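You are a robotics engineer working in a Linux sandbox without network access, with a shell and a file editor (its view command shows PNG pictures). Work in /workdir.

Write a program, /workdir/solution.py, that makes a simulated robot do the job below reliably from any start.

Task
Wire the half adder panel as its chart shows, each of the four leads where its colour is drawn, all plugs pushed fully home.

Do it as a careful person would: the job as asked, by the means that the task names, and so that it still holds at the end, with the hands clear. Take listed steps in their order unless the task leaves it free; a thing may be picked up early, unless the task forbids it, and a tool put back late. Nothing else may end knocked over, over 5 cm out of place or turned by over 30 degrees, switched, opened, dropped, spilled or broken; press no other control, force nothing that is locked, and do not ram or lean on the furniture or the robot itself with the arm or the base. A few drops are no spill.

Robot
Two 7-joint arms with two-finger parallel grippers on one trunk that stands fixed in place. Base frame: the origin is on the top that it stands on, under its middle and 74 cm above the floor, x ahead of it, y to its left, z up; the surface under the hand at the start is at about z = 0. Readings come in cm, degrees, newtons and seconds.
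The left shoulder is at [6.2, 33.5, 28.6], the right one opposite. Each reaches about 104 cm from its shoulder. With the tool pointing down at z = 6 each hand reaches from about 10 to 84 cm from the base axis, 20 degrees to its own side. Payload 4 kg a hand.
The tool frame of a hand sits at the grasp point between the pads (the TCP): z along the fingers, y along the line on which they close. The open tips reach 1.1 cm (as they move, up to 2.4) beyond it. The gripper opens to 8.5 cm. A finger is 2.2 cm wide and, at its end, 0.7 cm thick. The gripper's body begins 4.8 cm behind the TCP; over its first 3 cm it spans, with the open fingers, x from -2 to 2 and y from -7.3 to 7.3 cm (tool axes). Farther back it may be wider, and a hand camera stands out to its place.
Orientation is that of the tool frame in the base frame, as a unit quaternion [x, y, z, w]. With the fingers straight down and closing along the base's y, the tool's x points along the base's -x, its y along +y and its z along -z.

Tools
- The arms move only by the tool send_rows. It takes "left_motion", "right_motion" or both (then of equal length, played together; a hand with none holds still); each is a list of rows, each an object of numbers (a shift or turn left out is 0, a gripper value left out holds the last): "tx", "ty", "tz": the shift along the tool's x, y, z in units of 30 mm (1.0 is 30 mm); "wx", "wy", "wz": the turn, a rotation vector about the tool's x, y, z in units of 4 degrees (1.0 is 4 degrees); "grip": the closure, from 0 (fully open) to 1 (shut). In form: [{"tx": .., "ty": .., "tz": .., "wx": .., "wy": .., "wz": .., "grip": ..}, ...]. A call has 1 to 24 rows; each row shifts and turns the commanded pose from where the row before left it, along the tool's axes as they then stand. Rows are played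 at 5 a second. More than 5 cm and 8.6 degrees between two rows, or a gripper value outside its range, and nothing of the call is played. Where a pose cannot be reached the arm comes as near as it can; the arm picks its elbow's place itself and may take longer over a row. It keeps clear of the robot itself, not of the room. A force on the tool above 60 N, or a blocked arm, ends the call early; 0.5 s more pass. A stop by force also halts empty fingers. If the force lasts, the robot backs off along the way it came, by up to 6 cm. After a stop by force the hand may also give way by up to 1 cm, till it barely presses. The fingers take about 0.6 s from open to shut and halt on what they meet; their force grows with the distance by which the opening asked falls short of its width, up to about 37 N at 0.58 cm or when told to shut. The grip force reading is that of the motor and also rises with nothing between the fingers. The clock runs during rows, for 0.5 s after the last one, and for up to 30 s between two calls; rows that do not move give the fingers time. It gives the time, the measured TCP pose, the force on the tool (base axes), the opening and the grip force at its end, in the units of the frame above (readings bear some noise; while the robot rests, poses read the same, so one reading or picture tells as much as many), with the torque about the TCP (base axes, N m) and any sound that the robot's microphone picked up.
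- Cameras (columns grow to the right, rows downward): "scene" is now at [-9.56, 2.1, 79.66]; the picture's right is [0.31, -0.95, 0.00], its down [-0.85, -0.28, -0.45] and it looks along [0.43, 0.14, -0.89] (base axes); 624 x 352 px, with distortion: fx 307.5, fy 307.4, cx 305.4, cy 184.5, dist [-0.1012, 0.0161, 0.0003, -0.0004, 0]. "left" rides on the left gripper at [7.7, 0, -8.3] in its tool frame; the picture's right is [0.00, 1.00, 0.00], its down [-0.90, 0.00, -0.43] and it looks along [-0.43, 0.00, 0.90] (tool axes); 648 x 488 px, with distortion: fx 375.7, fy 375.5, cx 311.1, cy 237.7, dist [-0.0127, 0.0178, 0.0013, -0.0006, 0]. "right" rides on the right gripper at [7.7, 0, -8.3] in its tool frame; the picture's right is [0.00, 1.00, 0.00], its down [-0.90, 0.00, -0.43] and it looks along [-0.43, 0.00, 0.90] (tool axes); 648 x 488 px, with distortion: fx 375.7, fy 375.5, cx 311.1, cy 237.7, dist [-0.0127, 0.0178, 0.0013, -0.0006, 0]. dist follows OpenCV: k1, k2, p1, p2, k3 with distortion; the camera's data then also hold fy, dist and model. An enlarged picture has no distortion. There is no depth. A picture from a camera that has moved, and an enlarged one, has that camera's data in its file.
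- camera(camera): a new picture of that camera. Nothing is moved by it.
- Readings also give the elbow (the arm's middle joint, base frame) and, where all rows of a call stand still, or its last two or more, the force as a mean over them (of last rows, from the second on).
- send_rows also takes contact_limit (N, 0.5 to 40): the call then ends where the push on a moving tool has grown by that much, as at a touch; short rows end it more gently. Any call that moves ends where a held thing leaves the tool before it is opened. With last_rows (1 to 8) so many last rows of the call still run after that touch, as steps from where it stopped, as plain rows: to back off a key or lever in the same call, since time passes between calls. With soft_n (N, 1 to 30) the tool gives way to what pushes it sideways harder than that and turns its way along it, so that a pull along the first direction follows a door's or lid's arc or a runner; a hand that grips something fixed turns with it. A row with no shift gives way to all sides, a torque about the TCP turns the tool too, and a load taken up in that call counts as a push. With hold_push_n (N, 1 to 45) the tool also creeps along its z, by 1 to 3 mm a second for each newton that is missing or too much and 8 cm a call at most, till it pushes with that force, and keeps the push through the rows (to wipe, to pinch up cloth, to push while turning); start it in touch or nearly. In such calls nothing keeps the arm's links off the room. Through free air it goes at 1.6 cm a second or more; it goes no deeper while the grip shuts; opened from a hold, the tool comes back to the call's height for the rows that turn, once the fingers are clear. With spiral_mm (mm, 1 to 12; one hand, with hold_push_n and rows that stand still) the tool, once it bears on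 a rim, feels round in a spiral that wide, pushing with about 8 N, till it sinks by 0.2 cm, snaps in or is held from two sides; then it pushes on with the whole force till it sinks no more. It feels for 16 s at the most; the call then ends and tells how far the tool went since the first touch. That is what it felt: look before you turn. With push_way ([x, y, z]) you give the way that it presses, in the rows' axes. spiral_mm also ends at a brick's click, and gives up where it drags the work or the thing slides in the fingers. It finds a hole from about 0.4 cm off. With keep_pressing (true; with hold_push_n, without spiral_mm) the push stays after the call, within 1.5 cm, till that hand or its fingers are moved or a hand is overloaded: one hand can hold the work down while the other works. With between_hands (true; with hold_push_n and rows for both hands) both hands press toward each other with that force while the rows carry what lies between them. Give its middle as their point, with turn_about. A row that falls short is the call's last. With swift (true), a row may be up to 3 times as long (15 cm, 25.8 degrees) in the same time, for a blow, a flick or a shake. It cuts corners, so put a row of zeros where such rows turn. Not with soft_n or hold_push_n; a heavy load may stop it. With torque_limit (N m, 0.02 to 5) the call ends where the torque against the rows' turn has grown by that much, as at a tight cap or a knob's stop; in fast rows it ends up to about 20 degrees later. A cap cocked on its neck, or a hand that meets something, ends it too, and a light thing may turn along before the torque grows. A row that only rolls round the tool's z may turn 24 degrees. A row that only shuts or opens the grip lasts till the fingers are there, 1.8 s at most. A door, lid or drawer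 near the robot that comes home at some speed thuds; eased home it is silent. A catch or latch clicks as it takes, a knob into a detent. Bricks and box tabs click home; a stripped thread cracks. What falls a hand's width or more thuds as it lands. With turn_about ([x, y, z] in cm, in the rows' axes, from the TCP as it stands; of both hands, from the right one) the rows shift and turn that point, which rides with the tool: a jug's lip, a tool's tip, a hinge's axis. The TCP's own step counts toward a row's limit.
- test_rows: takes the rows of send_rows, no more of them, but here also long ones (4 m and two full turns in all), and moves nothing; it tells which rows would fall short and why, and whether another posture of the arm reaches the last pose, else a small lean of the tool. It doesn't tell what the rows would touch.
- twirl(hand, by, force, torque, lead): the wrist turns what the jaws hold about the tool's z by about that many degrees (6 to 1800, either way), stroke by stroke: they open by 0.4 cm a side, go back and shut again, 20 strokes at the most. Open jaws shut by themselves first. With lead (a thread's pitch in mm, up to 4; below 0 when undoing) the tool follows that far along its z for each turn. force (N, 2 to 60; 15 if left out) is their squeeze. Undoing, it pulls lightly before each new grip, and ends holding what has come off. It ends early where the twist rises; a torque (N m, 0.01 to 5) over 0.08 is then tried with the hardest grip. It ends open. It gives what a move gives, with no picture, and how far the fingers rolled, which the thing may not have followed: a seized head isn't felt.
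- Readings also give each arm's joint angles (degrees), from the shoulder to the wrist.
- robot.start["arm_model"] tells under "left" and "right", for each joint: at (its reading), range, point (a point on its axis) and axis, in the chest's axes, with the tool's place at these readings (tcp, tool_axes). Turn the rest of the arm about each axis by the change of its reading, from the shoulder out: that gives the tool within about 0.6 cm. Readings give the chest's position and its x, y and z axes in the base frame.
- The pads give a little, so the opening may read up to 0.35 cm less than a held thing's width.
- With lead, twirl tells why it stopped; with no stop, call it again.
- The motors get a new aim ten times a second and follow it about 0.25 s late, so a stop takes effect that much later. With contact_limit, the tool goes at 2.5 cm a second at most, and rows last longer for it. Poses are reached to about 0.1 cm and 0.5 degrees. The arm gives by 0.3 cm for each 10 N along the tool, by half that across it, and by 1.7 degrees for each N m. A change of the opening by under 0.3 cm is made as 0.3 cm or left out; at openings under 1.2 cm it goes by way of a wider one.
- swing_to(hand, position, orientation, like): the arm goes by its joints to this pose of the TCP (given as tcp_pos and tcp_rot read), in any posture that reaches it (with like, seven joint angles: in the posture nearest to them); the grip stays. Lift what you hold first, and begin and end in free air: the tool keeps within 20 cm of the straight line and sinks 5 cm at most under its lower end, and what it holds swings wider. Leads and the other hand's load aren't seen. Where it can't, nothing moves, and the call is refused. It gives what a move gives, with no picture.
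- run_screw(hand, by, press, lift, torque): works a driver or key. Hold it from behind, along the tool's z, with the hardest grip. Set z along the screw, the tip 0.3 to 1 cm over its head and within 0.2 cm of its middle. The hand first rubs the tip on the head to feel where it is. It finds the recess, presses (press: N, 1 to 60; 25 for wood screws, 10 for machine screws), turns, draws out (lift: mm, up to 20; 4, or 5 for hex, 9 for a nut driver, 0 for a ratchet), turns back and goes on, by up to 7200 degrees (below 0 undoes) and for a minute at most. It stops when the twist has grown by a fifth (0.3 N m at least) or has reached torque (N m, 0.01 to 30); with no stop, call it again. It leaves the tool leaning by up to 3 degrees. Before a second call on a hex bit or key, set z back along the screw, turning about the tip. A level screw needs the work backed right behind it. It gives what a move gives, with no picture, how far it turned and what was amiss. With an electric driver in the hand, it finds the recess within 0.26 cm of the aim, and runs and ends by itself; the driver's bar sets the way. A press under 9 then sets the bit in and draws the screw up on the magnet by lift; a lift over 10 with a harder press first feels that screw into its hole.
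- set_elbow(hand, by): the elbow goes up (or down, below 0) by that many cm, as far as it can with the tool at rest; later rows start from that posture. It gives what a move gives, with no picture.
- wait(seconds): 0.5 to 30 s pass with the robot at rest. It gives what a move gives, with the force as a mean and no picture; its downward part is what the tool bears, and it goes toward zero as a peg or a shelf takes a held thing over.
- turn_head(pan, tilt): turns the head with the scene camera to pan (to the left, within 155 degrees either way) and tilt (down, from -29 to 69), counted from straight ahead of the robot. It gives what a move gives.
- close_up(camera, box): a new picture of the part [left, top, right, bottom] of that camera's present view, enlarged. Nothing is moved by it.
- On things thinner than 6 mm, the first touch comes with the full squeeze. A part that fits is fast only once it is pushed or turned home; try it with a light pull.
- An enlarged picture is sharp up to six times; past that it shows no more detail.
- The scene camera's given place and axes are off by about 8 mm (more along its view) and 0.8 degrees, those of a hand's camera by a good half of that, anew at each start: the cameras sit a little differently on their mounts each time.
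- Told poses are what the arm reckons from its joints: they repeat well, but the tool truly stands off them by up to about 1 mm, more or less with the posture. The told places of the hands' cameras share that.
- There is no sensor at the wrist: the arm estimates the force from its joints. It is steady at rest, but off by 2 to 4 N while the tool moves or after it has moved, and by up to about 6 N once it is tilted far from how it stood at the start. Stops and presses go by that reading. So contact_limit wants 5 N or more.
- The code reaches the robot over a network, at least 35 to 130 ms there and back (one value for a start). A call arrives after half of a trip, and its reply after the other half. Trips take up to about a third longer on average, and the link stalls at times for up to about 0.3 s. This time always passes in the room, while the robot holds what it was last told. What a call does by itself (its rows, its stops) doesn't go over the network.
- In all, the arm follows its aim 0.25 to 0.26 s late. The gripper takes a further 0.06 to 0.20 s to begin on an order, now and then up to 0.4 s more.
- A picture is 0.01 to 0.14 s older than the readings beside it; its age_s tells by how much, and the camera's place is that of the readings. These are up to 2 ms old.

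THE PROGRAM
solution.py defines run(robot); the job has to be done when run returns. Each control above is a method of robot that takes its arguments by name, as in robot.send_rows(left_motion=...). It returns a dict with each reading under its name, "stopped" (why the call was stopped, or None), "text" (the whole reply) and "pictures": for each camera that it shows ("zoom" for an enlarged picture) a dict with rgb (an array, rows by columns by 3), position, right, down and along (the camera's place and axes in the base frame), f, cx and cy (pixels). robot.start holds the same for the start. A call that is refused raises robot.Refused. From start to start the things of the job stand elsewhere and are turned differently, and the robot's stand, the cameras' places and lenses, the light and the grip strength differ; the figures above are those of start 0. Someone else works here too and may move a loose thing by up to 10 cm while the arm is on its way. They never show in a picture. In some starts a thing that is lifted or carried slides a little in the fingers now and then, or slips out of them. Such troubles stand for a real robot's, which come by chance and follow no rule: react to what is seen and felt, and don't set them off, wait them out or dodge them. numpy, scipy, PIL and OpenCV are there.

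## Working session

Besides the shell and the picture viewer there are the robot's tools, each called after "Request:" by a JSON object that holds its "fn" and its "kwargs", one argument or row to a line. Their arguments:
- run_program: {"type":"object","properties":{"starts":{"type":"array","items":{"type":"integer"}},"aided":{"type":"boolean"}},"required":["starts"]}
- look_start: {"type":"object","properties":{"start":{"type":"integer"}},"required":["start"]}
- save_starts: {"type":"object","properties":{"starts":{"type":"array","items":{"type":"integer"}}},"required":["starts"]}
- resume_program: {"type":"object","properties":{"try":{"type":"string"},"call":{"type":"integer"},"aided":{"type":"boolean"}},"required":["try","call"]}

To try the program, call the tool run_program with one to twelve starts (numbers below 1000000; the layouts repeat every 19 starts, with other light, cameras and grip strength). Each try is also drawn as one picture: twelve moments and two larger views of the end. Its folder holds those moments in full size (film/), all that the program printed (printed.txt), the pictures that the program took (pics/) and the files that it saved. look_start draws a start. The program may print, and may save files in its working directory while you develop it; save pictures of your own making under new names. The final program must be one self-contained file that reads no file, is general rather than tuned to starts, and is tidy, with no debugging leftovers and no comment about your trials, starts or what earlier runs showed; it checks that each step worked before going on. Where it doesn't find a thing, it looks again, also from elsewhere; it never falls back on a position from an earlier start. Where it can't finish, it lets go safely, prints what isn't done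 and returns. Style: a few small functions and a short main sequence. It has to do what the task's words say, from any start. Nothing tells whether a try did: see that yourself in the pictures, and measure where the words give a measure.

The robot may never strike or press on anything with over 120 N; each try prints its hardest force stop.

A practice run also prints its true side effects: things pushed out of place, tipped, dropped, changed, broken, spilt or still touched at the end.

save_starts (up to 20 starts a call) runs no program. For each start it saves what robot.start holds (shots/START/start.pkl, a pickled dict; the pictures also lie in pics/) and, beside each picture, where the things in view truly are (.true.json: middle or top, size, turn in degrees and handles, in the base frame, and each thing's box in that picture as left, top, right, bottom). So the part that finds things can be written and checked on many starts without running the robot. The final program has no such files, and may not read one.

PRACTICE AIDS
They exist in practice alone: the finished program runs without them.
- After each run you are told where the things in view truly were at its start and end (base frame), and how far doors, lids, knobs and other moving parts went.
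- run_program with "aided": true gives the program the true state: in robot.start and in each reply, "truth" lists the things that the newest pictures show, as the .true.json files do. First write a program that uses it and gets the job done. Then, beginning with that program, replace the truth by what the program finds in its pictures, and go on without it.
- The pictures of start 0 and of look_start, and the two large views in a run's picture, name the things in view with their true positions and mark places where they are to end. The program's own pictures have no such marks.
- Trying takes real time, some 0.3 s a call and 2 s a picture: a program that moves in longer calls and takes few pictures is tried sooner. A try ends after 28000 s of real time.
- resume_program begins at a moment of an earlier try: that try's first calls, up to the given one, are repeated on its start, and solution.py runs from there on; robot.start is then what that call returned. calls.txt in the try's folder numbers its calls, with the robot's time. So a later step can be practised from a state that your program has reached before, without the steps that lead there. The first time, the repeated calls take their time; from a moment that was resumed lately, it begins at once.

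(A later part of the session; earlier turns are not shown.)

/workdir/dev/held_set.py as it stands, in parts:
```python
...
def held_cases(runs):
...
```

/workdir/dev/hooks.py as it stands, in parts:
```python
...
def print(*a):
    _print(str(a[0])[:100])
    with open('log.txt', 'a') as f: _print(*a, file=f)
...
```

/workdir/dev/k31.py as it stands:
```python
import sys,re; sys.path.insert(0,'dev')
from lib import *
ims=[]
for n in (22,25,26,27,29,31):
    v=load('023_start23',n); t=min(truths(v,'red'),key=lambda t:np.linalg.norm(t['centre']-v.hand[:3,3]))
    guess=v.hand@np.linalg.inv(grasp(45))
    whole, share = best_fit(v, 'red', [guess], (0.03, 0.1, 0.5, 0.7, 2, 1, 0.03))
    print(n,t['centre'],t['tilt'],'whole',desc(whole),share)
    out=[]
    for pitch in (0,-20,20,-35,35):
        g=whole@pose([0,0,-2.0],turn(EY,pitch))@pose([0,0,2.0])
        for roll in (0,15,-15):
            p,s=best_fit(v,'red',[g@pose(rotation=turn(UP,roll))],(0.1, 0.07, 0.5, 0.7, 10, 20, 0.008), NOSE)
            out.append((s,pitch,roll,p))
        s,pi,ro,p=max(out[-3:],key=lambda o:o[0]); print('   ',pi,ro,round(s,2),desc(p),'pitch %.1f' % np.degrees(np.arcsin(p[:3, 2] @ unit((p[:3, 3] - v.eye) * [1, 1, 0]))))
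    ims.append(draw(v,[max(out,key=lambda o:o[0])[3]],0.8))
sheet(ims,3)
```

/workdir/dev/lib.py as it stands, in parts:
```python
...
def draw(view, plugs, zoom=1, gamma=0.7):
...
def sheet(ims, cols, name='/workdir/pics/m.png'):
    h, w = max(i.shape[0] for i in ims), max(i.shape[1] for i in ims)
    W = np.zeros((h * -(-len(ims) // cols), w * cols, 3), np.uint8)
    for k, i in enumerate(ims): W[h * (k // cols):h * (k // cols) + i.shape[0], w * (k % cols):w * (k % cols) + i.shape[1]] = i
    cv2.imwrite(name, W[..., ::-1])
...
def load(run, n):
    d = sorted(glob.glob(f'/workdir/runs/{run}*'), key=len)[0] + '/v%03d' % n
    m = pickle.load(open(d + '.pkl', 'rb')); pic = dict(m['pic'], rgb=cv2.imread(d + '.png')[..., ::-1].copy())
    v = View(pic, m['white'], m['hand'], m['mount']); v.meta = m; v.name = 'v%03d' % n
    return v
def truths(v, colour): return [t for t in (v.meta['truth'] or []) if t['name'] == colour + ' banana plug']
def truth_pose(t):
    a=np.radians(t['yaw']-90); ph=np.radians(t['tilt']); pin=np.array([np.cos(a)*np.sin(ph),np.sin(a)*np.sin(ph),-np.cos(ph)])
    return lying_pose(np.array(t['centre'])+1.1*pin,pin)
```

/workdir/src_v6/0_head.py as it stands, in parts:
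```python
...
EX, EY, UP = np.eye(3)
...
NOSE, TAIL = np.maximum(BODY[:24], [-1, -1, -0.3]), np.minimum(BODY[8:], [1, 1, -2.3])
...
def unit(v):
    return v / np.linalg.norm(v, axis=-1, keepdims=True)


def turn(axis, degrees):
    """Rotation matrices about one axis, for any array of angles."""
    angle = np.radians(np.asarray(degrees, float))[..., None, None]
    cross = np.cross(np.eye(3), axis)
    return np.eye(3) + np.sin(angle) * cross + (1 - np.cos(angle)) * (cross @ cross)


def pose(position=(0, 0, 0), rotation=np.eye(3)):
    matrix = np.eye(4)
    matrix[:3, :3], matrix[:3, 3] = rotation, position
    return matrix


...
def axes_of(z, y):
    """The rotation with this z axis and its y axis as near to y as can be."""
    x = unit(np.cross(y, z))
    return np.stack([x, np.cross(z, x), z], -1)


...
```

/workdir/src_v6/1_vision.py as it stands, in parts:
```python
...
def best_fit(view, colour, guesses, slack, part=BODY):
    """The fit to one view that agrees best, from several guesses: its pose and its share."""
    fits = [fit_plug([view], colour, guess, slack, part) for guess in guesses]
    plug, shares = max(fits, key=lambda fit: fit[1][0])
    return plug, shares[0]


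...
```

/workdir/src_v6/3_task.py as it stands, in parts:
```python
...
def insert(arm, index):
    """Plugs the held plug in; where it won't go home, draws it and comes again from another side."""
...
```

```bash
cd /workdir; cat dev/held_set.py; ls -la dev/*.pkl; grep -n " held " runs/023_start23/log.txt | sed -n 1,16p | cut -c1-200; python dev/k31.py
```

```text
import sys,re; sys.path.insert(0,'dev')
from lib import *
def held_cases(runs):
    out=[]
    for d in runs:
        colour=None; width=None; first=False
        for l in open(d+'/log.txt'):
            m=re.search(r'======== (\w+)',l)
            if m: colour=m.group(1)
            m=re.search(r' grip (\S+) ',l)
            if m: width=float(m.group(1)); first=True
            m=re.search(r'held v(\d+) c=\[(.*?)\] yaw=\S+ tilt=(\S+) pitch (\S+) d \[(.*?)\]\s+TRUE \[(.*?)\] (\S+) (\S+)',l)
            if m:
                out.append(dict(run=d.split('/')[-1],n=int(m.group(1)),colour=colour,est=np.array(m.group(2).split(),float),pitch=float(m.group(4)),true=np.array(m.group(6).split(','),float),ttilt=float(m.group(8)),width=width,first=first)); first=False
    return out
if __name__=='__main__':
    C=held_cases(sorted(glob.glob('runs/019_start*')))
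    rows=[]
    for c in C:
        m=pickle.load(open('runs/%s/v%03d.pkl'%(c['run'],c['n']),'rb')); h=m['hand']; ahead=unit(h[:3,2]*[1,1,0]); side=h[:3,1]
        e=c['est']-c['true']; rows.append((e@ahead,e@side,e[2],c['pitch'],c['first'],c['width'],np.degrees(np.arccos(-h[2,2]))))
    R=np.array(rows); print(len(R)); print('mean',R.mean(0)); print('sd',R.std(0)); print(np.percentile(R[:,0],[1,5,25,50,75,95,99]))
    F=R[R[:,4]>0]; print('first pitch',np.percentile(F[:,3],[1,5,25,50,75,95,99])); print('lean',np.percentile(F[:,6],[1,5,25,50,75,95,99])); print('widths',np.percentile(F[:,5],[1,5,25,50,75,95,99]))
    for c,r in zip(C,R):
        if abs(r[0])>0.25 and c['first']: print(c['run'],c['n'],r,c['ttilt'])
-rw-r--r-- 1 agent agent   3808 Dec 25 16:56 dev/cases.pkl
-rw-r--r-- 1 agent agent 205883 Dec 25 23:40 dev/routes.pkl
26:[  153| 216]  held v022 c=[37.93  8.69 12.72] yaw=-94.0 tilt=0.2 pitch -0.2 d [ 0.   -0.03 -0.17]  TRUE [38.1, 8.7, 12.5] -118.0 20
28:[  161| 232]  held v025 c=[37.86  8.66  6.27] yaw=-97.2 tilt=0.1 pitch -0.1 d [ 0.   -0.03 -0.01]  TRUE [38.0, 8.7, 6.1] -118.0 20
29:[  164| 236]  held v026 c=[37.97  8.67  6.26] yaw=-112.1 tilt=0.2 pitch -0.2 d [0.   0.01 0.02]  TRUE [38.1, 8.7, 6.0] -118.0 20
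31:[  170| 246]  held v027 c=[37.89  8.71  6.  ] yaw=-120.8 tilt=0.3 pitch -0.2 d [ 0.   -0.01 -0.11]  TRUE [37.9, 8.8, 5.7] -118.0 25
32:[  174| 252]  held v028 c=[37.98  8.71  6.34] yaw=-125.6 tilt=0.3 pitch -0.3 d [ 0.   -0.02  0.01]  TRUE [38.0, 8.8, 6.1] -118.0 25
34:[  181| 264]  held v029 c=[38.01  8.64  5.71] yaw=-75.2 tilt=0.1 pitch -0.1 d [0.   0.01 0.06]  TRUE [37.9, 8.8, 5.6] -118.0 32
35:[  184| 269]  held v030 c=[37.87  8.76  6.21] yaw=-67.2 tilt=0.1 pitch -0.1 d [-0.    0.02  0.12]  TRUE [37.8, 8.9, 6.2] -118.0 32
36:[  191| 278]  held v031 c=[38.12  8.67  5.49] yaw=170.0 tilt=0.5 pitch -0.2 d [ 0.   -0.   -0.02]  TRUE [38.0, 8.8, 5.5] -118.0 35
70:[  374| 519]  held v054 c=[37.99 16.91 12.31] yaw=-86.6 tilt=2.9 pitch -2.9 d [ 0.08 -0.1   0.17]  TRUE [37.9, 17.1, 12.3] 45.0 3
72:[  382| 533]  held v057 c=[38.08 17.1   6.31] yaw=-87.8 tilt=3.6 pitch -3.6 d [ 0.01  0.01 -0.01]  TRUE [38.0, 17.3, 6.3] 45.0 3
73:[  384| 537]  held v058 c=[38.08 17.11  6.3 ] yaw=-90.7 tilt=3.5 pitch -3.5 d [-0.    0.02 -0.  ]  TRUE [38.0, 17.3, 6.3] 45.0 3
74:[  392| 549]  held v059 c=[37.92 17.04  5.48] yaw=-150.1 tilt=0.5 pitch -0.2 d [ 0.01  0.01 -0.03]  TRUE [37.9, 17.2, 5.5] 45.0 1
95:[  487| 667]  held v070 c=[34.73 17.01 12.45] yaw=-75.8 tilt=0.5 pitch -0.5 d [ 0.02 -0.09  0.05]  TRUE [34.8, 17.1, 12.4] -88.0 1
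97:[  495| 682]  held v073 c=[34.78 17.06  6.29] yaw=-79.8 tilt=0.6 pitch -0.6 d [ 0.   -0.    0.03]  TRUE [34.8, 17.2, 6.3] -88.0 1
100:[  514| 716]  held v074 c=[34.73 17.12  6.31] yaw=-90.6 tilt=3.4 pitch -3.4 d [ 0.08 -0.01  0.  ]  TRUE [34.8, 17.3, 6.3] -88.0 3
101:[  522| 729]  held v075 c=[34.7  17.08  5.46] yaw=-67.1 tilt=0.8 pitch -0.7 d [ 0.02 -0.01 -0.03]  TRUE [34.7, 17.2, 5.5] -88.0 1
22 [38.1, 8.7, 12.5] 20 whole c=[38.    8.65 12.7 ] yaw=-98.4 tilt=0.2 0.2787225994113582
    0 0 0.22 c=[37.89  8.7  12.63] yaw=-118.5 tilt=13.1 pitch -13.1
    -20 15 0.16 c=[38.22  8.58 12.68] yaw=90.3 tilt=7.2 pitch 6.2
    20 0 0.22 c=[37.74  8.77 12.67] yaw=-119.4 tilt=13.1 pitch -13.1
    -35 15 0.14 c=[38.59  8.35 12.55] yaw=63.6 tilt=28.3 pitch 28.3
    35 0 0.15 c=[37.55  8.9  12.85] yaw=-120.0 tilt=33.5 pitch -33.5
25 [38.0, 8.7, 6.1] 20 whole c=[37.93  8.62  6.25] yaw=-144.7 tilt=0.1 0.33107416048541377
    0 0 0.13 c=[37.85  8.67  6.15] yaw=-120.3 tilt=13.1 pitch -13.1
    -20 15 0.18 c=[38.18  8.53  6.21] yaw=72.1 tilt=11.5 pitch 11.3
    20 0 0.22 c=[37.67  8.77  6.21] yaw=-120.3 tilt=13.1 pitch -13.1
    -35 -15 0.15 c=[38.53  8.26  6.06] yaw=57.5 tilt=30.4 pitch 30.3
    35 0 0.21 c=[37.53  8.84  6.28] yaw=-120.1 tilt=16.3 pitch -16.3
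26 [38.1, 8.7, 6.0] 20 whole c=[38.04  8.63  6.24] yaw=-133.5 tilt=0.1 0.33592144602759455
    0 0 0.19 c=[37.99  8.68  6.18] yaw=-120.7 tilt=9.7 pitch -9.7
    -20 15 0.15 c=[38.31  8.48  6.19] yaw=64.6 tilt=15.5 pitch 15.5
    20 -15 0.22 c=[37.76  8.77  6.21] yaw=-125.8 tilt=14.4 pitch -14.3
    -35 0 0.16 c=[38.67  8.29  6.04] yaw=60.0 tilt=31.6 pitch 31.6
    35 0 0.2 c=[37.63  8.85  6.27] yaw=-120.1 tilt=16.3 pitch -16.3
27 [37.9, 8.8, 5.7] 25 whole c=[37.97  8.67  5.98] yaw=-177.4 tilt=0.0 0.2841360975094148
    0 0 0.19 c=[37.88  8.71  5.9 ] yaw=-120.0 tilt=12.7 pitch -12.7
    -20 0 0.15 c=[38.26  8.49  5.93] yaw=60.0 tilt=19.4 pitch 19.4
    20 0 0.2 c=[37.71  8.8   5.94] yaw=-120.0 tilt=12.7 pitch -12.7
    -35 -15 0.14 c=[38.55  8.31  5.8 ] yaw=57.4 tilt=30.3 pitch 30.3
    35 0 0.2 c=[37.57  8.89  6.  ] yaw=-120.3 tilt=14.5 pitch -14.5
29 [37.9, 8.8, 5.6] 32 whole c=[38.08  8.6   5.54] yaw=34.7 tilt=0.3 0.3124930165247024
    0 15 0.23 c=[38.1   8.58  5.52] yaw=43.4 tilt=4.4 pitch 4.2
    -20 0 0.2 c=[38.29  8.47  5.47] yaw=58.3 tilt=5.7 pitch 5.7
    20 0 0.2 c=[37.75  8.78  5.62] yaw=-119.9 tilt=30.8 pitch -30.8
    -35 -15 0.14 c=[38.72  8.22  5.27] yaw=56.9 tilt=30.2 pitch 30.1
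    35 0 0.22 c=[37.62  8.85  5.66] yaw=-120.0 tilt=32.4 pitch -32.4
31 [38.0, 8.8, 5.5] 35 whole c=[38.19  8.63  5.47] yaw=123.1 tilt=0.4 0.3624199631790591
    0 15 0.24 c=[38.23  8.61  5.43] yaw=48.8 tilt=6.5 pitch 6.4
    -20 0 0.21 c=[38.42  8.5   5.38] yaw=62.8 tilt=7.5 pitch 7.4
    20 0 0.22 c=[37.84  8.83  5.54] yaw=-120.4 tilt=33.7 pitch -33.7
    -35 15 0.12 c=[38.85  8.25  5.17] yaw=63.4 tilt=30.3 pitch 30.2
    35 -15 0.23 c=[37.72  8.9   5.58] yaw=-120.5 tilt=34.5 pitch -34.5
```

```bash
cd /workdir; cat > dev/k35.py <<'EOF'
import sys,re; sys.path.insert(0,'dev')
from held_set import *
C=held_cases(sorted(glob.glob('runs/023_start*')))
C=[c for c in C]
print(len(C))
out=[]
for c in C:
    v=load(c['run'],c['n'])
    # the guess: upright by the hand's side, at the logged centre and pitch
    h=v.hand; y=h[:3,1]; ahead=unit(h[:3,2]*[1,1,0])
    pin=-UP*np.cos(np.radians(c['pitch']))+ahead*np.sin(np.radians(c['pitch']))
    g=pose(c['est']+1.1*pin,axes_of(unit(pin-y*(y@pin)),y))
    rolled = [g @ pose(rotation=turn(UP, roll)) for roll in (0, 15, -15)]
    p,s=best_fit(v, c['colour'], rolled, (0.1, 0.07, 0.5, 0.7, 10, 20, 0.008), NOSE)
    c['share']=s; c['g']=g; out.append(c)
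    if s<0.31: print(c['run'],c['n'],c['colour'],'share %.2f'%s,'pitch',c['pitch'],'true tilt',c['ttilt'],'z',c['true'][2],flush=True)
pickle.dump(out,open('dev/held23.pkl','wb'))
print(np.percentile([c['share'] for c in out],[1,5,10,25,50,75]))
EOF
time python dev/k35.py
```

```text
495
023_start17 107 blue share 0.29 pitch 0.0 true tilt 0.0 z 12.6
023_start17 155 green share 0.19 pitch 0.0 true tilt 1.0 z 12.4
023_start17 158 green share 0.00 pitch 0.0 true tilt 1.0 z 6.3
023_start19 50 red share 0.14 pitch -0.2 true tilt 4.0 z 12.6
023_start19 90 blue share 0.29 pitch -1.8 true tilt 1.0 z 6.3
023_start19 91 blue share 0.28 pitch -1.8 true tilt 1.0 z 6.3
023_start19 92 blue share 0.29 pitch -1.3 true tilt 0.0 z 5.9
023_start19 93 blue share 0.30 pitch -1.3 true tilt 0.0 z 6.3
023_start19 105 blue share 0.28 pitch 0.3 true tilt 0.0 z 12.4
023_start19 108 blue share 0.29 pitch 0.3 true tilt 0.0 z 6.3
023_start19 109 blue share 0.31 pitch 0.4 true tilt 0.0 z 6.3
023_start19 168 green share 0.23 pitch 0.0 true tilt 1.0 z 12.4
023_start19 171 green share 0.13 pitch 0.0 true tilt 1.0 z 6.5
023_start19 172 green share 0.19 pitch -0.1 true tilt 6.0 z 6.4
023_start19 173 green share 0.20 pitch -0.4 true tilt 8.0 z 5.9
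023_start19 174 green share 0.29 pitch -0.5 true tilt 8.0 z 6.4
023_start19 175 green share 0.24 pitch -0.1 true tilt 9.0 z 5.9
023_start19 176 green share 0.24 pitch -0.7 true tilt 9.0 z 6.4
023_start19 177 green share 0.27 pitch -0.7 true tilt 11.0 z 5.9
023_start19 178 green share 0.22 pitch -0.9 true tilt 11.0 z 6.3
023_start19 179 green share 0.26 pitch -0.8 true tilt 12.0 z 5.9
023_start19 180 green share 0.25 pitch -0.8 true tilt 12.0 z 6.3
023_start19 181 green share 0.17 pitch -0.9 true tilt 13.0 z 5.9
023_start19 182 green share 0.26 pitch -0.9 true tilt 13.0 z 6.2
023_start19 183 green share 0.21 pitch -11.5 true tilt 14.0 z 5.8
023_start19 184 green share 0.30 pitch 0.1 true tilt 3.0 z 12.5
023_start19 187 green share 0.19 pitch 0.0 true tilt 4.0 z 6.3
023_start19 188 green share 0.27 pitch -0.0 true tilt 5.0 z 6.3
023_start19 189 green share 0.26 pitch -0.0 true tilt 4.0 z 5.9
023_start19 190 green share 0.22 pitch -0.0 true tilt 4.0 z 6.4
023_start19 191 green share 0.30 pitch -0.2 true tilt 5.0 z 5.9
023_start19 192 green share 0.29 pitch -0.3 true tilt 5.0 z 6.3
023_start19 193 green share 0.20 pitch -0.3 true tilt 5.0 z 5.9
023_start19 194 green share 0.17 pitch -0.3 true tilt 5.0 z 6.3
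023_start19 195 green share 0.19 pitch -0.1 true tilt 5.0 z 5.9
023_start19 196 green share 0.22 pitch -0.5 true tilt 5.0 z 6.3
023_start19 197 green share 0.28 pitch -0.2 true tilt 5.0 z 5.5
023_start19 216 green share 0.26 pitch -0.1 true tilt 3.0 z 12.4
023_start19 219 green share 0.30 pitch -0.2 true tilt 3.0 z 6.3
023_start20 66 yellow share 0.31 pitch -2.2 true tilt 1.0 z 6.4
023_start20 192 green share 0.29 pitch 4.7 true tilt 5.0 z 6.4
023_start21 63 red share 0.16 pitch 0.2 true tilt 1.0 z 6.4
023_start21 64 red share 0.14 pitch 0.2 true tilt 1.0 z 6.3
023_start21 65 red share 0.12 pitch 0.3 true tilt 1.0 z 5.5
023_start21 99 blue share 0.29 pitch -0.8 true tilt 1.0 z 5.3
023_start21 115 blue share 0.23 pitch -0.2 true tilt 1.0 z 5.8
023_start21 117 blue share 0.19 pitch -1.3 true tilt 4.0 z 5.5
023_start21 163 blue share 0.13 pitch 0.3 true tilt 3.0 z 6.4
023_start21 165 blue share 0.28 pitch 1.0 true tilt 3.0 z 5.9
023_start21 166 blue share 0.31 pitch 0.8 true tilt 3.0 z 6.5
023_start21 167 blue share 0.24 pitch 1.1 true tilt 4.0 z 5.6
023_start21 170 blue share 0.27 pitch 0.5 true tilt 3.0 z 12.9
023_start21 173 blue share 0.30 pitch 0.0 true tilt 3.0 z 6.3
023_start21 174 blue share 0.26 pitch 0.1 true tilt 3.0 z 6.3
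023_start21 175 blue share 0.12 pitch 0.4 true tilt 3.0 z 5.9
023_start21 176 blue share 0.24 pitch 0.5 true tilt 3.0 z 6.3
023_start21 177 blue share 0.11 pitch 0.9 true tilt 3.0 z 5.8
023_start21 219 blue share 0.31 pitch 2.9 true tilt 9.0 z 12.9
023_start21 222 blue share 0.31 pitch 1.5 true tilt 9.0 z 6.6
023_start21 224 blue share 0.27 pitch 2.2 true tilt 9.0 z 5.9
023_start21 253 blue share 0.25 pitch 0.3 true tilt 6.0 z 6.3
023_start21 254 blue share 0.24 pitch 0.3 true tilt 5.0 z 6.3
023_start21 255 blue share 0.24 pitch 0.5 true tilt 2.0 z 5.4
023_start21 269 yellow share 0.30 pitch -1.7 true tilt 1.0 z 6.3
023_start21 270 yellow share 0.29 pitch -1.7 true tilt 0.0 z 6.2
023_start21 285 green share 0.30 pitch -1.1 true tilt 0.0 z 6.3
023_start21 304 green share 0.03 pitch -0.2 true tilt 0.0 z 6.3
023_start21 305 green share 0.00 pitch 0.1 true tilt 1.0 z 6.3
023_start23 22 red share 0.23 pitch -0.2 true tilt 20.0 z 12.5
023_start23 25 red share 0.23 pitch -0.1 true tilt 20.0 z 6.1
023_start23 26 red share 0.17 pitch -0.2 true tilt 20.0 z 6.0
023_start23 27 red share 0.20 pitch -0.2 true tilt 25.0 z 5.7
023_start23 28 red share 0.16 pitch -0.3 true tilt 25.0 z 6.1
023_start23 29 red share 0.23 pitch -0.1 true tilt 32.0 z 5.6
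023_start23 30 red share 0.24 pitch -0.1 true tilt 32.0 z 6.2
023_start23 31 red share 0.24 pitch -0.2 true tilt 35.0 z 5.5
023_start25 79 yellow share 0.25 pitch -1.6 true tilt 2.0 z 5.5
023_start25 90 blue share 0.29 pitch 0.2 true tilt 1.0 z 12.4
023_start25 109 blue share 0.29 pitch -0.6 true tilt 1.0 z 6.3
023_start25 110 blue share 0.26 pitch -0.5 true tilt 1.0 z 6.3
023_start25 157 green share 0.26 pitch -0.1 true tilt 0.0 z 12.5
023_start25 161 green share 0.27 pitch -0.3 true tilt 3.0 z 6.3
023_start25 162 green share 0.24 pitch -0.1 true tilt 2.0 z 5.5
023_start26 85 blue share 0.31 pitch 0.3 true tilt 0.0 z 12.6
023_start26 103 blue share 0.30 pitch -0.2 true tilt 0.0 z 12.6
023_start26 107 blue share 0.31 pitch 1.3 true tilt 0.0 z 6.3
023_start26 158 green share 0.31 pitch -2.1 true tilt 1.0 z 6.3
023_start26 170 green share 0.29 pitch -0.3 true tilt 1.0 z 12.5
023_start26 252 red share 0.30 pitch -0.2 true tilt 6.0 z 12.6
023_start26 275 red share 0.19 pitch -0.6 true tilt 1.0 z 6.2
023_start26 276 red share 0.23 pitch -0.6 true tilt 2.0 z 6.2
023_start26 277 red share 0.25 pitch -0.1 true tilt 2.0 z 5.9
023_start26 278 red share 0.25 pitch -0.7 true tilt 2.0 z 6.3
023_start26 279 red share 0.26 pitch -0.5 true tilt 4.0 z 5.5
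023_start26 286 red share 0.21 pitch -1.1 true tilt 1.0 z 6.4
023_start26 288 red share 0.24 pitch 0.1 true tilt 1.0 z 5.6
023_start31 55 red share 0.08 pitch -1.7 true tilt 1.0 z 6.4
023_start31 105 blue share 0.27 pitch 0.2 true tilt 1.0 z 12.5
023_start31 108 blue share 0.29 pitch 0.1 true tilt 1.0 z 6.4
023_start31 109 blue share 0.30 pitch -0.0 true tilt 1.0 z 6.3
023_start31 110 blue share 0.27 pitch -0.1 true tilt 0.0 z 5.3
023_start31 121 yellow share 0.31 pitch -2.1 true tilt 1.0 z 12.5
023_start31 152 green share 0.31 pitch -2.8 true tilt 4.0 z 6.3
023_start31 153 green share 0.29 pitch -2.4 true tilt 3.0 z 6.4
023_start31 154 green share 0.30 pitch -2.9 true tilt 4.0 z 5.4
023_start31 174 green share 0.30 pitch 0.1 true tilt 1.0 z 12.4
023_start34 57 red share 0.22 pitch -1.1 true tilt 1.0 z 6.2
023_start34 58 red share 0.12 pitch -1.0 true tilt 2.0 z 5.2
023_start34 92 yellow share 0.14 pitch -0.2 true tilt 11.0 z 11.8
023_start34 95 yellow share 0.17 pitch 0.2 true tilt 11.0 z 5.9
023_start34 96 yellow share 0.25 pitch -5.3 true tilt 5.0 z 5.9
023_start34 97 yellow share 0.27 pitch -9.2 true tilt 9.0 z 5.9
023_start34 122 yellow share 0.24 pitch -0.1 true tilt 1.0 z 12.3
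023_start34 125 yellow share 0.24 pitch -0.1 true tilt 1.0 z 6.2
023_start34 126 yellow share 0.30 pitch -0.5 true tilt 1.0 z 6.3
023_start34 127 yellow share 0.30 pitch -0.1 true tilt 1.0 z 5.4
023_start34 157 blue share 0.20 pitch -1.3 true tilt 1.0 z 6.2
023_start34 159 blue share 0.26 pitch -2.4 true tilt 3.0 z 5.2
023_start34 174 yellow share 0.15 pitch 1.6 true tilt 2.0 z 6.2
023_start34 175 yellow share 0.12 pitch 1.4 true tilt 2.0 z 6.4
023_start37 167 blue share 0.22 pitch -0.6 true tilt 1.0 z 6.4
023_start37 232 green share 0.31 pitch -0.7 true tilt 0.0 z 6.3
[0.12 0.19 0.24 0.31 0.35 0.37]
real	2m54.611s
user	2m53.201s
sys	0m1.017s
```

```bash
cd /workdir; cat > dev/k36.py <<'EOF'
import sys,re; sys.path.insert(0,'dev')
from lib import *
C={(c['run'],c['n']):c for c in pickle.load(open('dev/held23.pkl','rb'))}
ims=[]
for r,n in ((19,168),(19,171),(19,175),(19,181),(19,187),(19,195),(23,22),(23,29),(34,92),(21,219),(21,253),(26,252)):
    c=C['023_start%d'%r,n]; v=load(c['run'],n)
    im=draw(v,[],0.7); cv2.putText(im,'%d/%d t%d s%.2f'%(r,n,c['ttilt'],c['share']),(5,20),0,0.7,(255,255,0),2); ims.append(im)
sheet(ims,4)
EOF
python dev/k36.py
```

```text
(no output)
```

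View /workdir/pics/m.png

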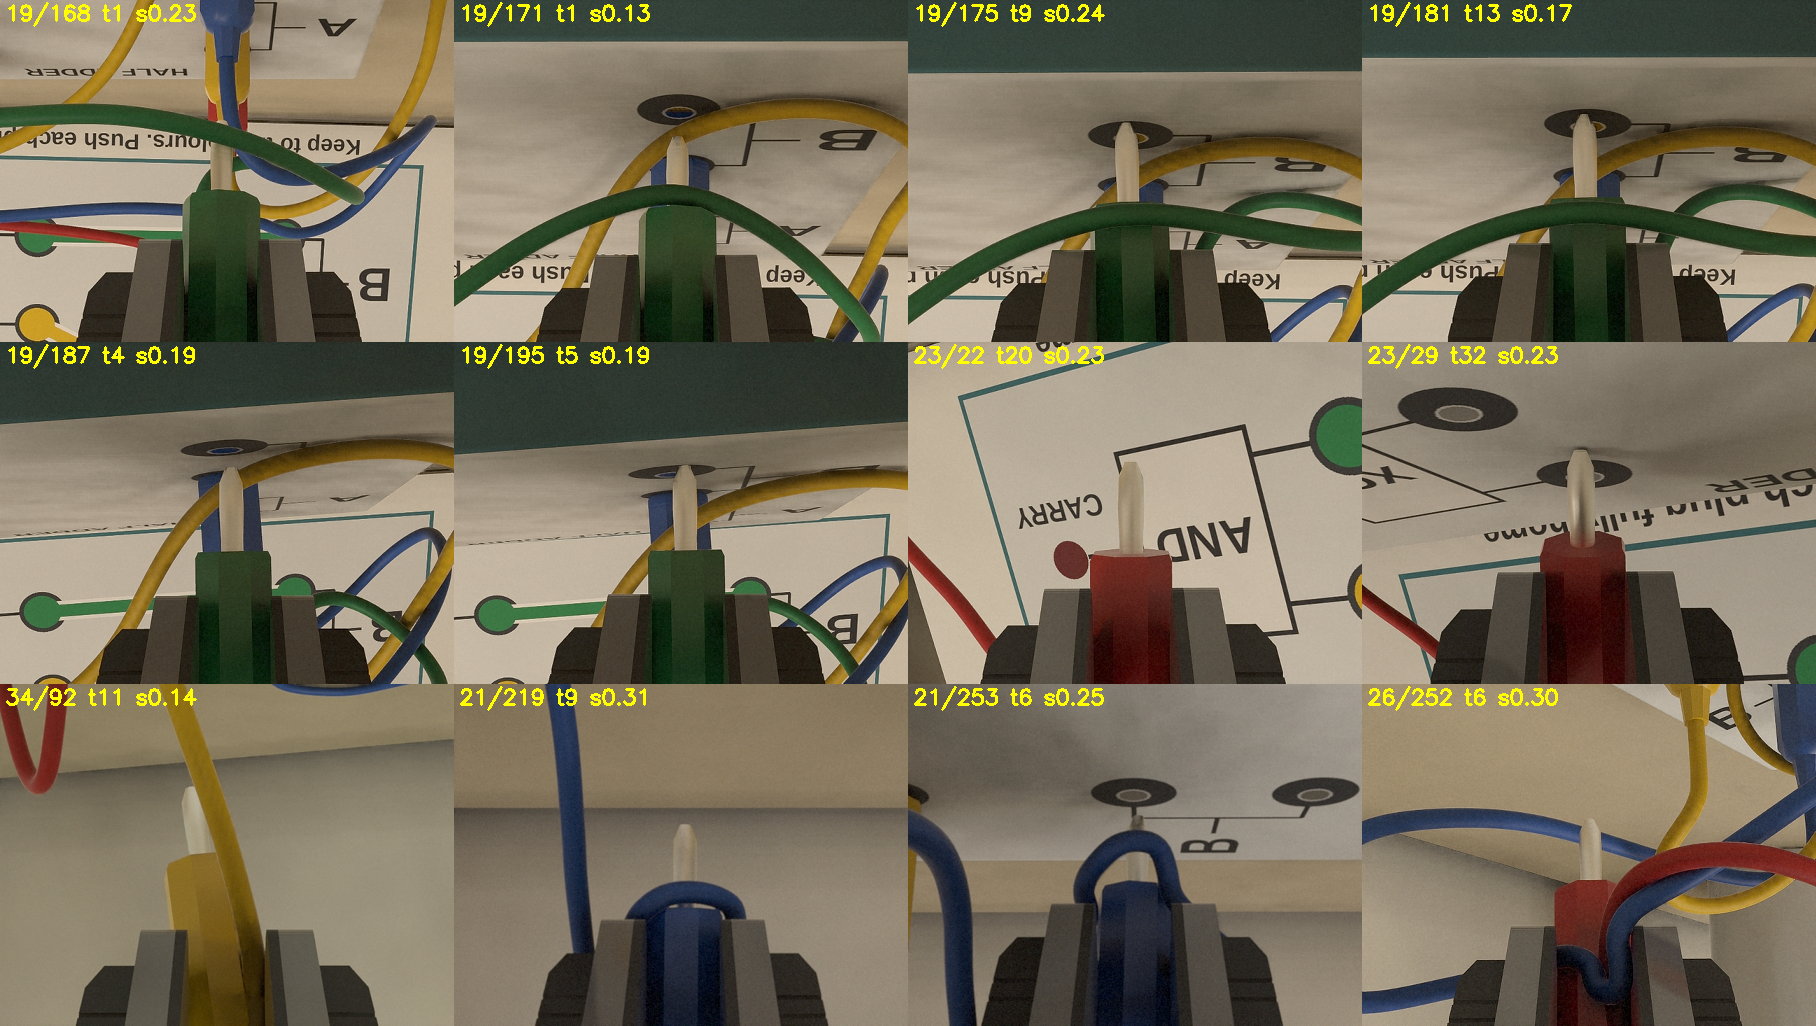

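```bash
cd /workdir; cat > dev/k37.py <<'EOF'
import sys,re; sys.path.insert(0,'dev')
from lib import *
C=[c for c in pickle.load(open('dev/held23.pkl','rb')) if c['share']<0.315]
part=int(sys.argv[1])
out=[]
for c in C[part::2]:
    v=load(c['run'],c['n']); h=v.hand; y=h[:3,1]; ahead=unit(h[:3,2]*[1,1,0])
    t=min(truths(v,c['colour']),key=lambda t:np.linalg.norm(t['centre']-c['est']))
    tp=np.degrees(np.arcsin(truth_pose(t)[:3,2]@ahead)) if t['tilt']>0 else 0
    g=c['g']
    P=lambda p: np.degrees(np.arcsin(p[:3,2]@ahead))
    rolled = [g @ pose(rotation=turn(UP, roll)) for roll in (0, 15, -15)]
    _,s0=best_fit(v, c['colour'], rolled, (0.1, 0.07, 0.5, 0.7, 0.5, 20, 0.008), NOSE)
    p1,s1=best_fit(v, c['colour'], rolled, (0.1, 0.07, 0.5, 0.7, 10, 20, 0.008), NOSE)
    r=[]
    for pitch in (20,-20):
        gg=g@pose([0,0,-1.4],turn(EY,pitch))@pose([0,0,1.4])
        p,s=best_fit(v, c['colour'], [gg], (0.1, 0.07, 0.5, 0.7, 10, 20, 0.008), NOSE); r+= [P(p),s]
    print(c['run'][9:],c['n'],'true %5.1f guess %5.1f fixed %.2f | free %5.1f %.2f | %5.1f %.2f | %5.1f %.2f'%(tp,P(g),s0,P(p1),s1,*r),flush=True)
EOF
(python dev/k37.py 0 > dev/k37_0.txt & python dev/k37.py 1 > dev/k37_1.txt; wait); cat dev/k37_?.txt | sort -n -k1,1 -k2,2
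```

```text
17 107 true   0.0 guess   0.0 fixed 0.29 | free   0.3 0.29 | -30.9 0.26 |   0.9 0.27
17 155 true   0.7 guess   0.0 fixed 0.17 | free  -2.6 0.19 | -29.7 0.15 |  15.8 0.12
17 158 true   0.7 guess   0.0 fixed 0.00 | free   0.0 0.00 | -20.0 0.00 |  21.4 0.13
19 50 true  -4.0 guess  -0.2 fixed 0.14 | free   1.8 0.14 | -22.8 0.10 |  18.4 0.09
19 90 true  -1.0 guess  -1.8 fixed 0.29 | free  -0.6 0.29 | -37.1 0.23 |   2.3 0.28
19 91 true  -1.0 guess  -1.8 fixed 0.28 | free  -0.4 0.28 | -36.7 0.24 |   1.6 0.25
19 92 true   0.0 guess  -1.3 fixed 0.25 | free   1.8 0.29 | -36.7 0.19 |   3.6 0.24
19 93 true   0.0 guess  -1.3 fixed 0.27 | free   0.7 0.30 | -38.4 0.24 |   2.3 0.29
19 105 true   0.0 guess   0.3 fixed 0.23 | free   4.1 0.28 | -23.3 0.29 |   5.8 0.26
19 108 true   0.0 guess   0.3 fixed 0.30 | free   1.1 0.29 | -19.2 0.27 |   3.6 0.26
19 109 true   0.0 guess   0.4 fixed 0.31 | free   0.7 0.31 | -18.7 0.28 |   1.7 0.28
19 168 true   0.3 guess   0.0 fixed 0.22 | free   0.1 0.23 | -31.7 0.21 |  15.1 0.17
19 171 true   0.3 guess   0.0 fixed 0.13 | free -12.4 0.13 | -23.1 0.12 |  19.2 0.04
19 172 true   1.4 guess  -0.1 fixed 0.17 | free  -4.8 0.19 | -23.2 0.21 |  17.2 0.07
19 173 true   1.8 guess  -0.4 fixed 0.17 | free  -7.7 0.20 | -20.2 0.18 |  18.9 0.06
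19 174 true   1.7 guess  -0.5 fixed 0.19 | free  -8.9 0.29 | -19.0 0.25 |  -7.7 0.27
19 175 true   1.8 guess  -0.1 fixed 0.18 | free  -9.9 0.24 | -18.6 0.28 | -10.1 0.27
19 176 true   1.8 guess  -0.7 fixed 0.17 | free -13.8 0.24 | -16.7 0.25 |  16.1 0.05
19 177 true   1.3 guess  -0.7 fixed 0.22 | free  -6.7 0.27 | -22.4 0.26 |  16.5 0.13
19 178 true   1.1 guess  -0.9 fixed 0.11 | free -15.8 0.22 | -13.4 0.23 |  16.5 0.03
19 179 true   1.1 guess  -0.8 fixed 0.18 | free  -7.2 0.26 | -17.0 0.24 |  18.0 0.13
19 180 true   1.1 guess  -0.8 fixed 0.16 | free -14.0 0.25 | -14.2 0.21 |  16.4 0.05
19 181 true   0.9 guess  -0.9 fixed 0.12 | free  -9.3 0.17 | -18.5 0.11 |  17.9 0.05
19 182 true   0.9 guess  -0.9 fixed 0.18 | free -12.7 0.26 | -15.7 0.26 |  16.2 0.04
19 183 true   0.9 guess -11.5 fixed 0.18 | free -14.1 0.21 | -15.5 0.16 |  -2.0 0.12
19 184 true   0.3 guess   0.2 fixed 0.33 | free   0.0 0.30 |  -5.7 0.29 |   1.6 0.29
19 187 true   0.4 guess   0.2 fixed 0.19 | free  -2.9 0.19 |  -5.4 0.17 |  17.7 0.05
19 188 true   0.4 guess   0.2 fixed 0.20 | free  -3.1 0.27 |  -3.7 0.27 |  -2.4 0.22
19 189 true   0.3 guess   0.2 fixed 0.16 | free  -3.2 0.26 |  -3.4 0.20 |  -2.4 0.20
19 190 true   0.3 guess   0.2 fixed 0.19 | free  -3.6 0.22 |  -6.2 0.20 |  -0.7 0.20
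19 191 true   0.4 guess  -0.0 fixed 0.21 | free  -3.3 0.30 |  -3.1 0.21 |   8.9 0.12
19 192 true   0.4 guess  -0.1 fixed 0.20 | free  -3.2 0.29 |  -4.9 0.22 |  -2.2 0.23
19 193 true   0.4 guess  -0.1 fixed 0.15 | free  -2.8 0.20 |  -3.2 0.18 |   0.6 0.14
19 194 true   0.4 guess  -0.1 fixed 0.13 | free  -3.2 0.17 |  -5.6 0.14 |  18.2 0.05
19 195 true   0.4 guess   0.1 fixed 0.14 | free  -2.4 0.19 |  -3.6 0.13 |  -2.2 0.16
19 196 true   0.4 guess  -0.3 fixed 0.17 | free  -5.0 0.22 | -12.8 0.11 |  14.9 0.06
19 197 true   0.4 guess  -0.0 fixed 0.27 | free  -0.3 0.28 |  -5.0 0.29 |   1.4 0.25
19 216 true   2.5 guess  -0.1 fixed 0.23 | free  -3.4 0.26 |  -8.2 0.21 |   1.0 0.18
19 219 true   2.5 guess  -0.2 fixed 0.28 | free  -5.7 0.30 | -21.5 0.29 |  -1.8 0.29
19 220 true   5.3 guess  -7.2 fixed 0.29 | free  -8.1 0.31 | -21.3 0.29 |  -6.6 0.29
20 65 true  -1.0 guess  -2.7 fixed 0.30 | free  -2.8 0.31 | -19.3 0.26 |  -1.4 0.31
20 66 true  -1.0 guess  -2.2 fixed 0.30 | free  -2.7 0.31 | -18.7 0.29 |  -0.4 0.26
20 192 true   0.3 guess   4.7 fixed 0.30 | free   3.7 0.29 |   2.4 0.28 |   5.3 0.28
21 63 true   1.0 guess   0.2 fixed 0.13 | free  -0.4 0.16 | -33.0 0.16 |  17.1 0.12
21 64 true   1.0 guess   0.2 fixed 0.11 | free  -0.2 0.14 | -24.1 0.06 |  18.2 0.14
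21 65 true   1.0 guess   0.3 fixed 0.12 | free   2.6 0.12 | -22.5 0.03 |  17.3 0.13
21 99 true  -1.0 guess  -0.8 fixed 0.26 | free  -1.5 0.29 | -28.5 0.25 |   3.4 0.22
21 115 true   0.7 guess  -0.2 fixed 0.25 | free  -4.0 0.23 | -23.0 0.24 |  17.0 0.16
21 117 true   2.9 guess  -1.3 fixed 0.19 | free  -1.6 0.19 | -23.4 0.18 |  12.0 0.12
21 163 true   2.2 guess   0.3 fixed 0.05 | free   5.6 0.13 | -23.1 0.02 |  21.5 0.13
21 165 true   2.2 guess   1.0 fixed 0.25 | free   2.9 0.28 | -33.0 0.20 |  11.0 0.21
21 166 true   2.2 guess   0.8 fixed 0.31 | free  -0.0 0.31 | -37.6 0.26 |   2.4 0.30
21 167 true   2.9 guess   1.1 fixed 0.21 | free  -1.9 0.24 | -36.8 0.23 |  12.3 0.17
21 170 true   2.2 guess   0.5 fixed 0.18 | free   5.2 0.27 | -35.4 0.21 |   6.7 0.25
21 173 true   2.2 guess   0.0 fixed 0.29 | free   1.8 0.30 | -33.8 0.29 |   3.6 0.26
21 174 true   2.2 guess   0.1 fixed 0.24 | free   0.8 0.26 | -33.0 0.21 |   1.9 0.22
21 175 true   2.1 guess   0.4 fixed 0.12 | free  -0.7 0.12 | -16.9 0.08 |  13.0 0.13
21 176 true   2.1 guess   0.5 fixed 0.24 | free  -0.2 0.24 | -30.0 0.24 |   3.9 0.22
21 177 true   2.1 guess   0.9 fixed 0.10 | free   5.3 0.11 | -20.2 0.03 |  20.1 0.12
21 219 true   9.0 guess   2.9 fixed 0.33 | free   0.2 0.31 | -30.0 0.29 |   3.7 0.32
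21 222 true   9.0 guess   1.5 fixed 0.33 | free  -0.7 0.31 | -29.3 0.29 |   2.8 0.30
21 224 true   9.0 guess   2.2 fixed 0.23 | free   5.7 0.27 | -26.4 0.15 |  15.5 0.16
21 253 true   5.9 guess   0.3 fixed 0.23 | free   1.9 0.25 | -23.5 0.16 |  12.2 0.19
21 254 true   4.9 guess   0.3 fixed 0.23 | free   3.4 0.24 | -25.8 0.18 |   7.8 0.23
21 255 true   2.0 guess   0.5 fixed 0.27 | free   1.9 0.24 | -24.1 0.17 |  13.3 0.20
21 269 true  -0.9 guess  -1.7 fixed 0.30 | free  -0.0 0.30 | -12.6 0.15 |   3.6 0.27
21 270 true   0.0 guess  -1.7 fixed 0.30 | free  -0.1 0.29 | -11.6 0.16 |   3.0 0.27
21 285 true   0.0 guess  -1.1 fixed 0.30 | free  -0.9 0.30 | -28.4 0.29 |   1.6 0.29
21 304 true   0.0 guess  -0.2 fixed 0.03 | free  -0.9 0.03 | -20.5 0.04 |  18.8 0.00
21 305 true   0.7 guess   0.1 fixed 0.00 | free   0.1 0.00 | -19.9 0.00 |  20.1 0.00
23 22 true -20.0 guess  -0.2 fixed 0.15 | free -13.1 0.23 | -13.1 0.20 |  17.5 0.03
23 25 true -20.0 guess  -0.1 fixed 0.17 | free -13.1 0.23 | -13.1 0.22 |  17.4 0.03
23 26 true -20.0 guess  -0.2 fixed 0.17 | free -10.4 0.17 | -13.1 0.22 |  17.2 0.03
23 27 true -25.0 guess  -0.2 fixed 0.18 | free -12.7 0.20 | -12.7 0.20 |  18.6 0.15
23 28 true -25.0 guess  -0.3 fixed 0.16 | free  -6.3 0.16 | -12.7 0.19 |  18.9 0.14
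23 29 true -32.0 guess  -0.1 fixed 0.20 | free   4.5 0.23 | -30.6 0.20 |   5.5 0.21
23 30 true -32.0 guess  -0.1 fixed 0.19 | free   3.7 0.24 | -29.7 0.19 |   5.4 0.22
23 31 true -35.0 guess  -0.2 fixed 0.17 | free   6.6 0.24 | -33.0 0.23 |   6.9 0.23
25 79 true  -2.0 guess  -1.6 fixed 0.23 | free  -2.2 0.25 | -20.1 0.24 |   1.7 0.19
25 90 true  -1.0 guess   0.2 fixed 0.28 | free   2.7 0.29 | -23.9 0.28 |   3.6 0.28
25 109 true  -0.7 guess  -0.6 fixed 0.28 | free   1.7 0.29 | -34.1 0.27 |   2.8 0.28
25 110 true  -0.7 guess  -0.5 fixed 0.26 | free   0.8 0.26 | -31.7 0.25 |   3.0 0.27
25 157 true   0.0 guess  -0.1 fixed 0.24 | free  -1.0 0.26 | -30.5 0.23 |  -0.1 0.25
25 161 true  -2.1 guess  -0.3 fixed 0.25 | free  -4.9 0.27 | -24.5 0.23 |   8.9 0.12
25 162 true  -1.4 guess  -0.1 fixed 0.23 | free  -1.7 0.24 | -24.9 0.21 |   3.8 0.22
26 85 true   0.0 guess   0.3 fixed 0.28 | free   2.7 0.31 | -34.6 0.27 |   4.2 0.30
26 103 true   0.0 guess  -0.2 fixed 0.30 | free  -1.2 0.30 | -22.5 0.25 |  -0.5 0.29
26 107 true   0.0 guess   1.3 fixed 0.31 | free   2.1 0.31 | -24.3 0.32 |   2.7 0.30
26 158 true  -1.0 guess  -2.1 fixed 0.31 | free  -1.5 0.31 | -30.9 0.31 |   0.8 0.26
26 170 true  -0.6 guess  -0.3 fixed 0.29 | free  -1.5 0.29 | -33.2 0.27 |   0.3 0.23
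26 252 true   4.2 guess  -0.2 fixed 0.29 | free   2.9 0.30 | -32.5 0.22 |   4.3 0.29
26 275 true  -0.9 guess  -0.6 fixed 0.18 | free   2.3 0.19 | -13.1 0.08 |  11.3 0.16
26 276 true  -1.7 guess  -0.6 fixed 0.22 | free  -1.1 0.23 | -16.1 0.13 |  20.0 0.08
26 277 true  -1.7 guess  -0.1 fixed 0.25 | free  -2.2 0.25 | -10.7 0.22 |  -0.8 0.23
26 278 true  -1.7 guess  -0.7 fixed 0.23 | free  -2.0 0.25 |  -2.8 0.24 |  -0.6 0.22
26 279 true  -3.4 guess  -0.5 fixed 0.23 | free  -7.1 0.26 | -10.7 0.25 |  16.7 0.14
26 286 true  -0.7 guess  -1.1 fixed 0.12 | free  12.1 0.21 |  -7.6 0.09 |  20.8 0.17
26 288 true  -0.7 guess   0.1 fixed 0.23 | free  -2.0 0.24 | -11.6 0.21 |  16.8 0.11
31 55 true   0.7 guess  -1.7 fixed 0.10 | free  -0.8 0.08 | -23.1 0.01 |  18.6 0.14
31 105 true  -0.9 guess   0.2 fixed 0.28 | free  -0.9 0.27 | -21.0 0.20 |  19.3 0.15
31 108 true  -0.9 guess   0.1 fixed 0.29 | free  -3.7 0.29 | -23.7 0.26 |  13.7 0.17
31 109 true  -0.9 guess   0.0 fixed 0.29 | free  -2.2 0.30 | -11.4 0.19 |  -0.5 0.28
31 110 true   0.0 guess  -0.1 fixed 0.26 | free   0.9 0.27 | -23.5 0.18 |   9.0 0.20
31 121 true  -1.0 guess  -2.1 fixed 0.31 | free  -1.8 0.31 | -27.2 0.33 |   2.9 0.25
31 152 true  -3.9 guess  -2.8 fixed 0.31 | free  -2.3 0.31 | -26.6 0.28 |  -0.8 0.27
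31 153 true  -2.9 guess  -2.4 fixed 0.29 | free  -1.9 0.29 | -26.5 0.30 |  -0.7 0.28
31 154 true  -3.9 guess  -2.9 fixed 0.30 | free  -2.4 0.30 | -24.9 0.28 |  -2.2 0.27
31 174 true  -0.7 guess   0.1 fixed 0.31 | free  -0.5 0.30 | -28.2 0.28 |   0.7 0.25
34 57 true   0.7 guess  -1.1 fixed 0.22 | free  -1.8 0.22 | -24.7 0.21 |  16.5 0.14
34 58 true   1.4 guess  -1.0 fixed 0.06 | free   4.6 0.12 | -24.0 0.04 |  18.1 0.13
34 92 true   6.6 guess  -0.2 fixed 0.10 | free  -5.8 0.14 | -16.9 0.13 |  17.4 0.06
34 95 true   6.6 guess   0.2 fixed 0.12 | free  -6.1 0.17 | -17.3 0.15 |  17.5 0.05
34 96 true   3.6 guess  -5.3 fixed 0.18 | free  -1.9 0.25 | -18.9 0.21 |  -1.1 0.21
34 97 true   6.4 guess  -9.2 fixed 0.20 | free  -6.7 0.27 | -11.0 0.17 |  -5.0 0.22
34 122 true   0.7 guess  -0.1 fixed 0.25 | free   1.2 0.24 | -20.9 0.27 |   2.2 0.22
34 125 true   0.7 guess  -0.1 fixed 0.22 | free   1.5 0.24 | -18.2 0.21 |  18.0 0.16
34 126 true   0.7 guess  -0.5 fixed 0.29 | free  -1.5 0.30 | -17.8 0.28 |   1.7 0.28
34 127 true   0.7 guess  -0.1 fixed 0.30 | free   0.6 0.30 | -20.1 0.30 |   2.0 0.29
34 157 true  -1.0 guess  -1.3 fixed 0.21 | free  -2.0 0.20 | -25.5 0.19 |  16.1 0.12
34 159 true  -3.0 guess  -2.4 fixed 0.26 | free  -3.4 0.26 | -24.5 0.24 |   4.7 0.20
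34 174 true  -2.0 guess   1.6 fixed 0.12 | free   1.0 0.15 | -14.5 0.15 |  21.5 0.12
34 175 true  -2.0 guess   1.4 fixed 0.13 | free   0.9 0.12 | -19.7 0.07 |  18.7 0.06
37 167 true   0.1 guess  -0.6 fixed 0.22 | free  -2.8 0.22 | -29.0 0.23 |   3.2 0.17
37 232 true   0.0 guess  -0.7 fixed 0.29 | free  -0.9 0.31 | -19.1 0.28 |   1.1 0.28
```

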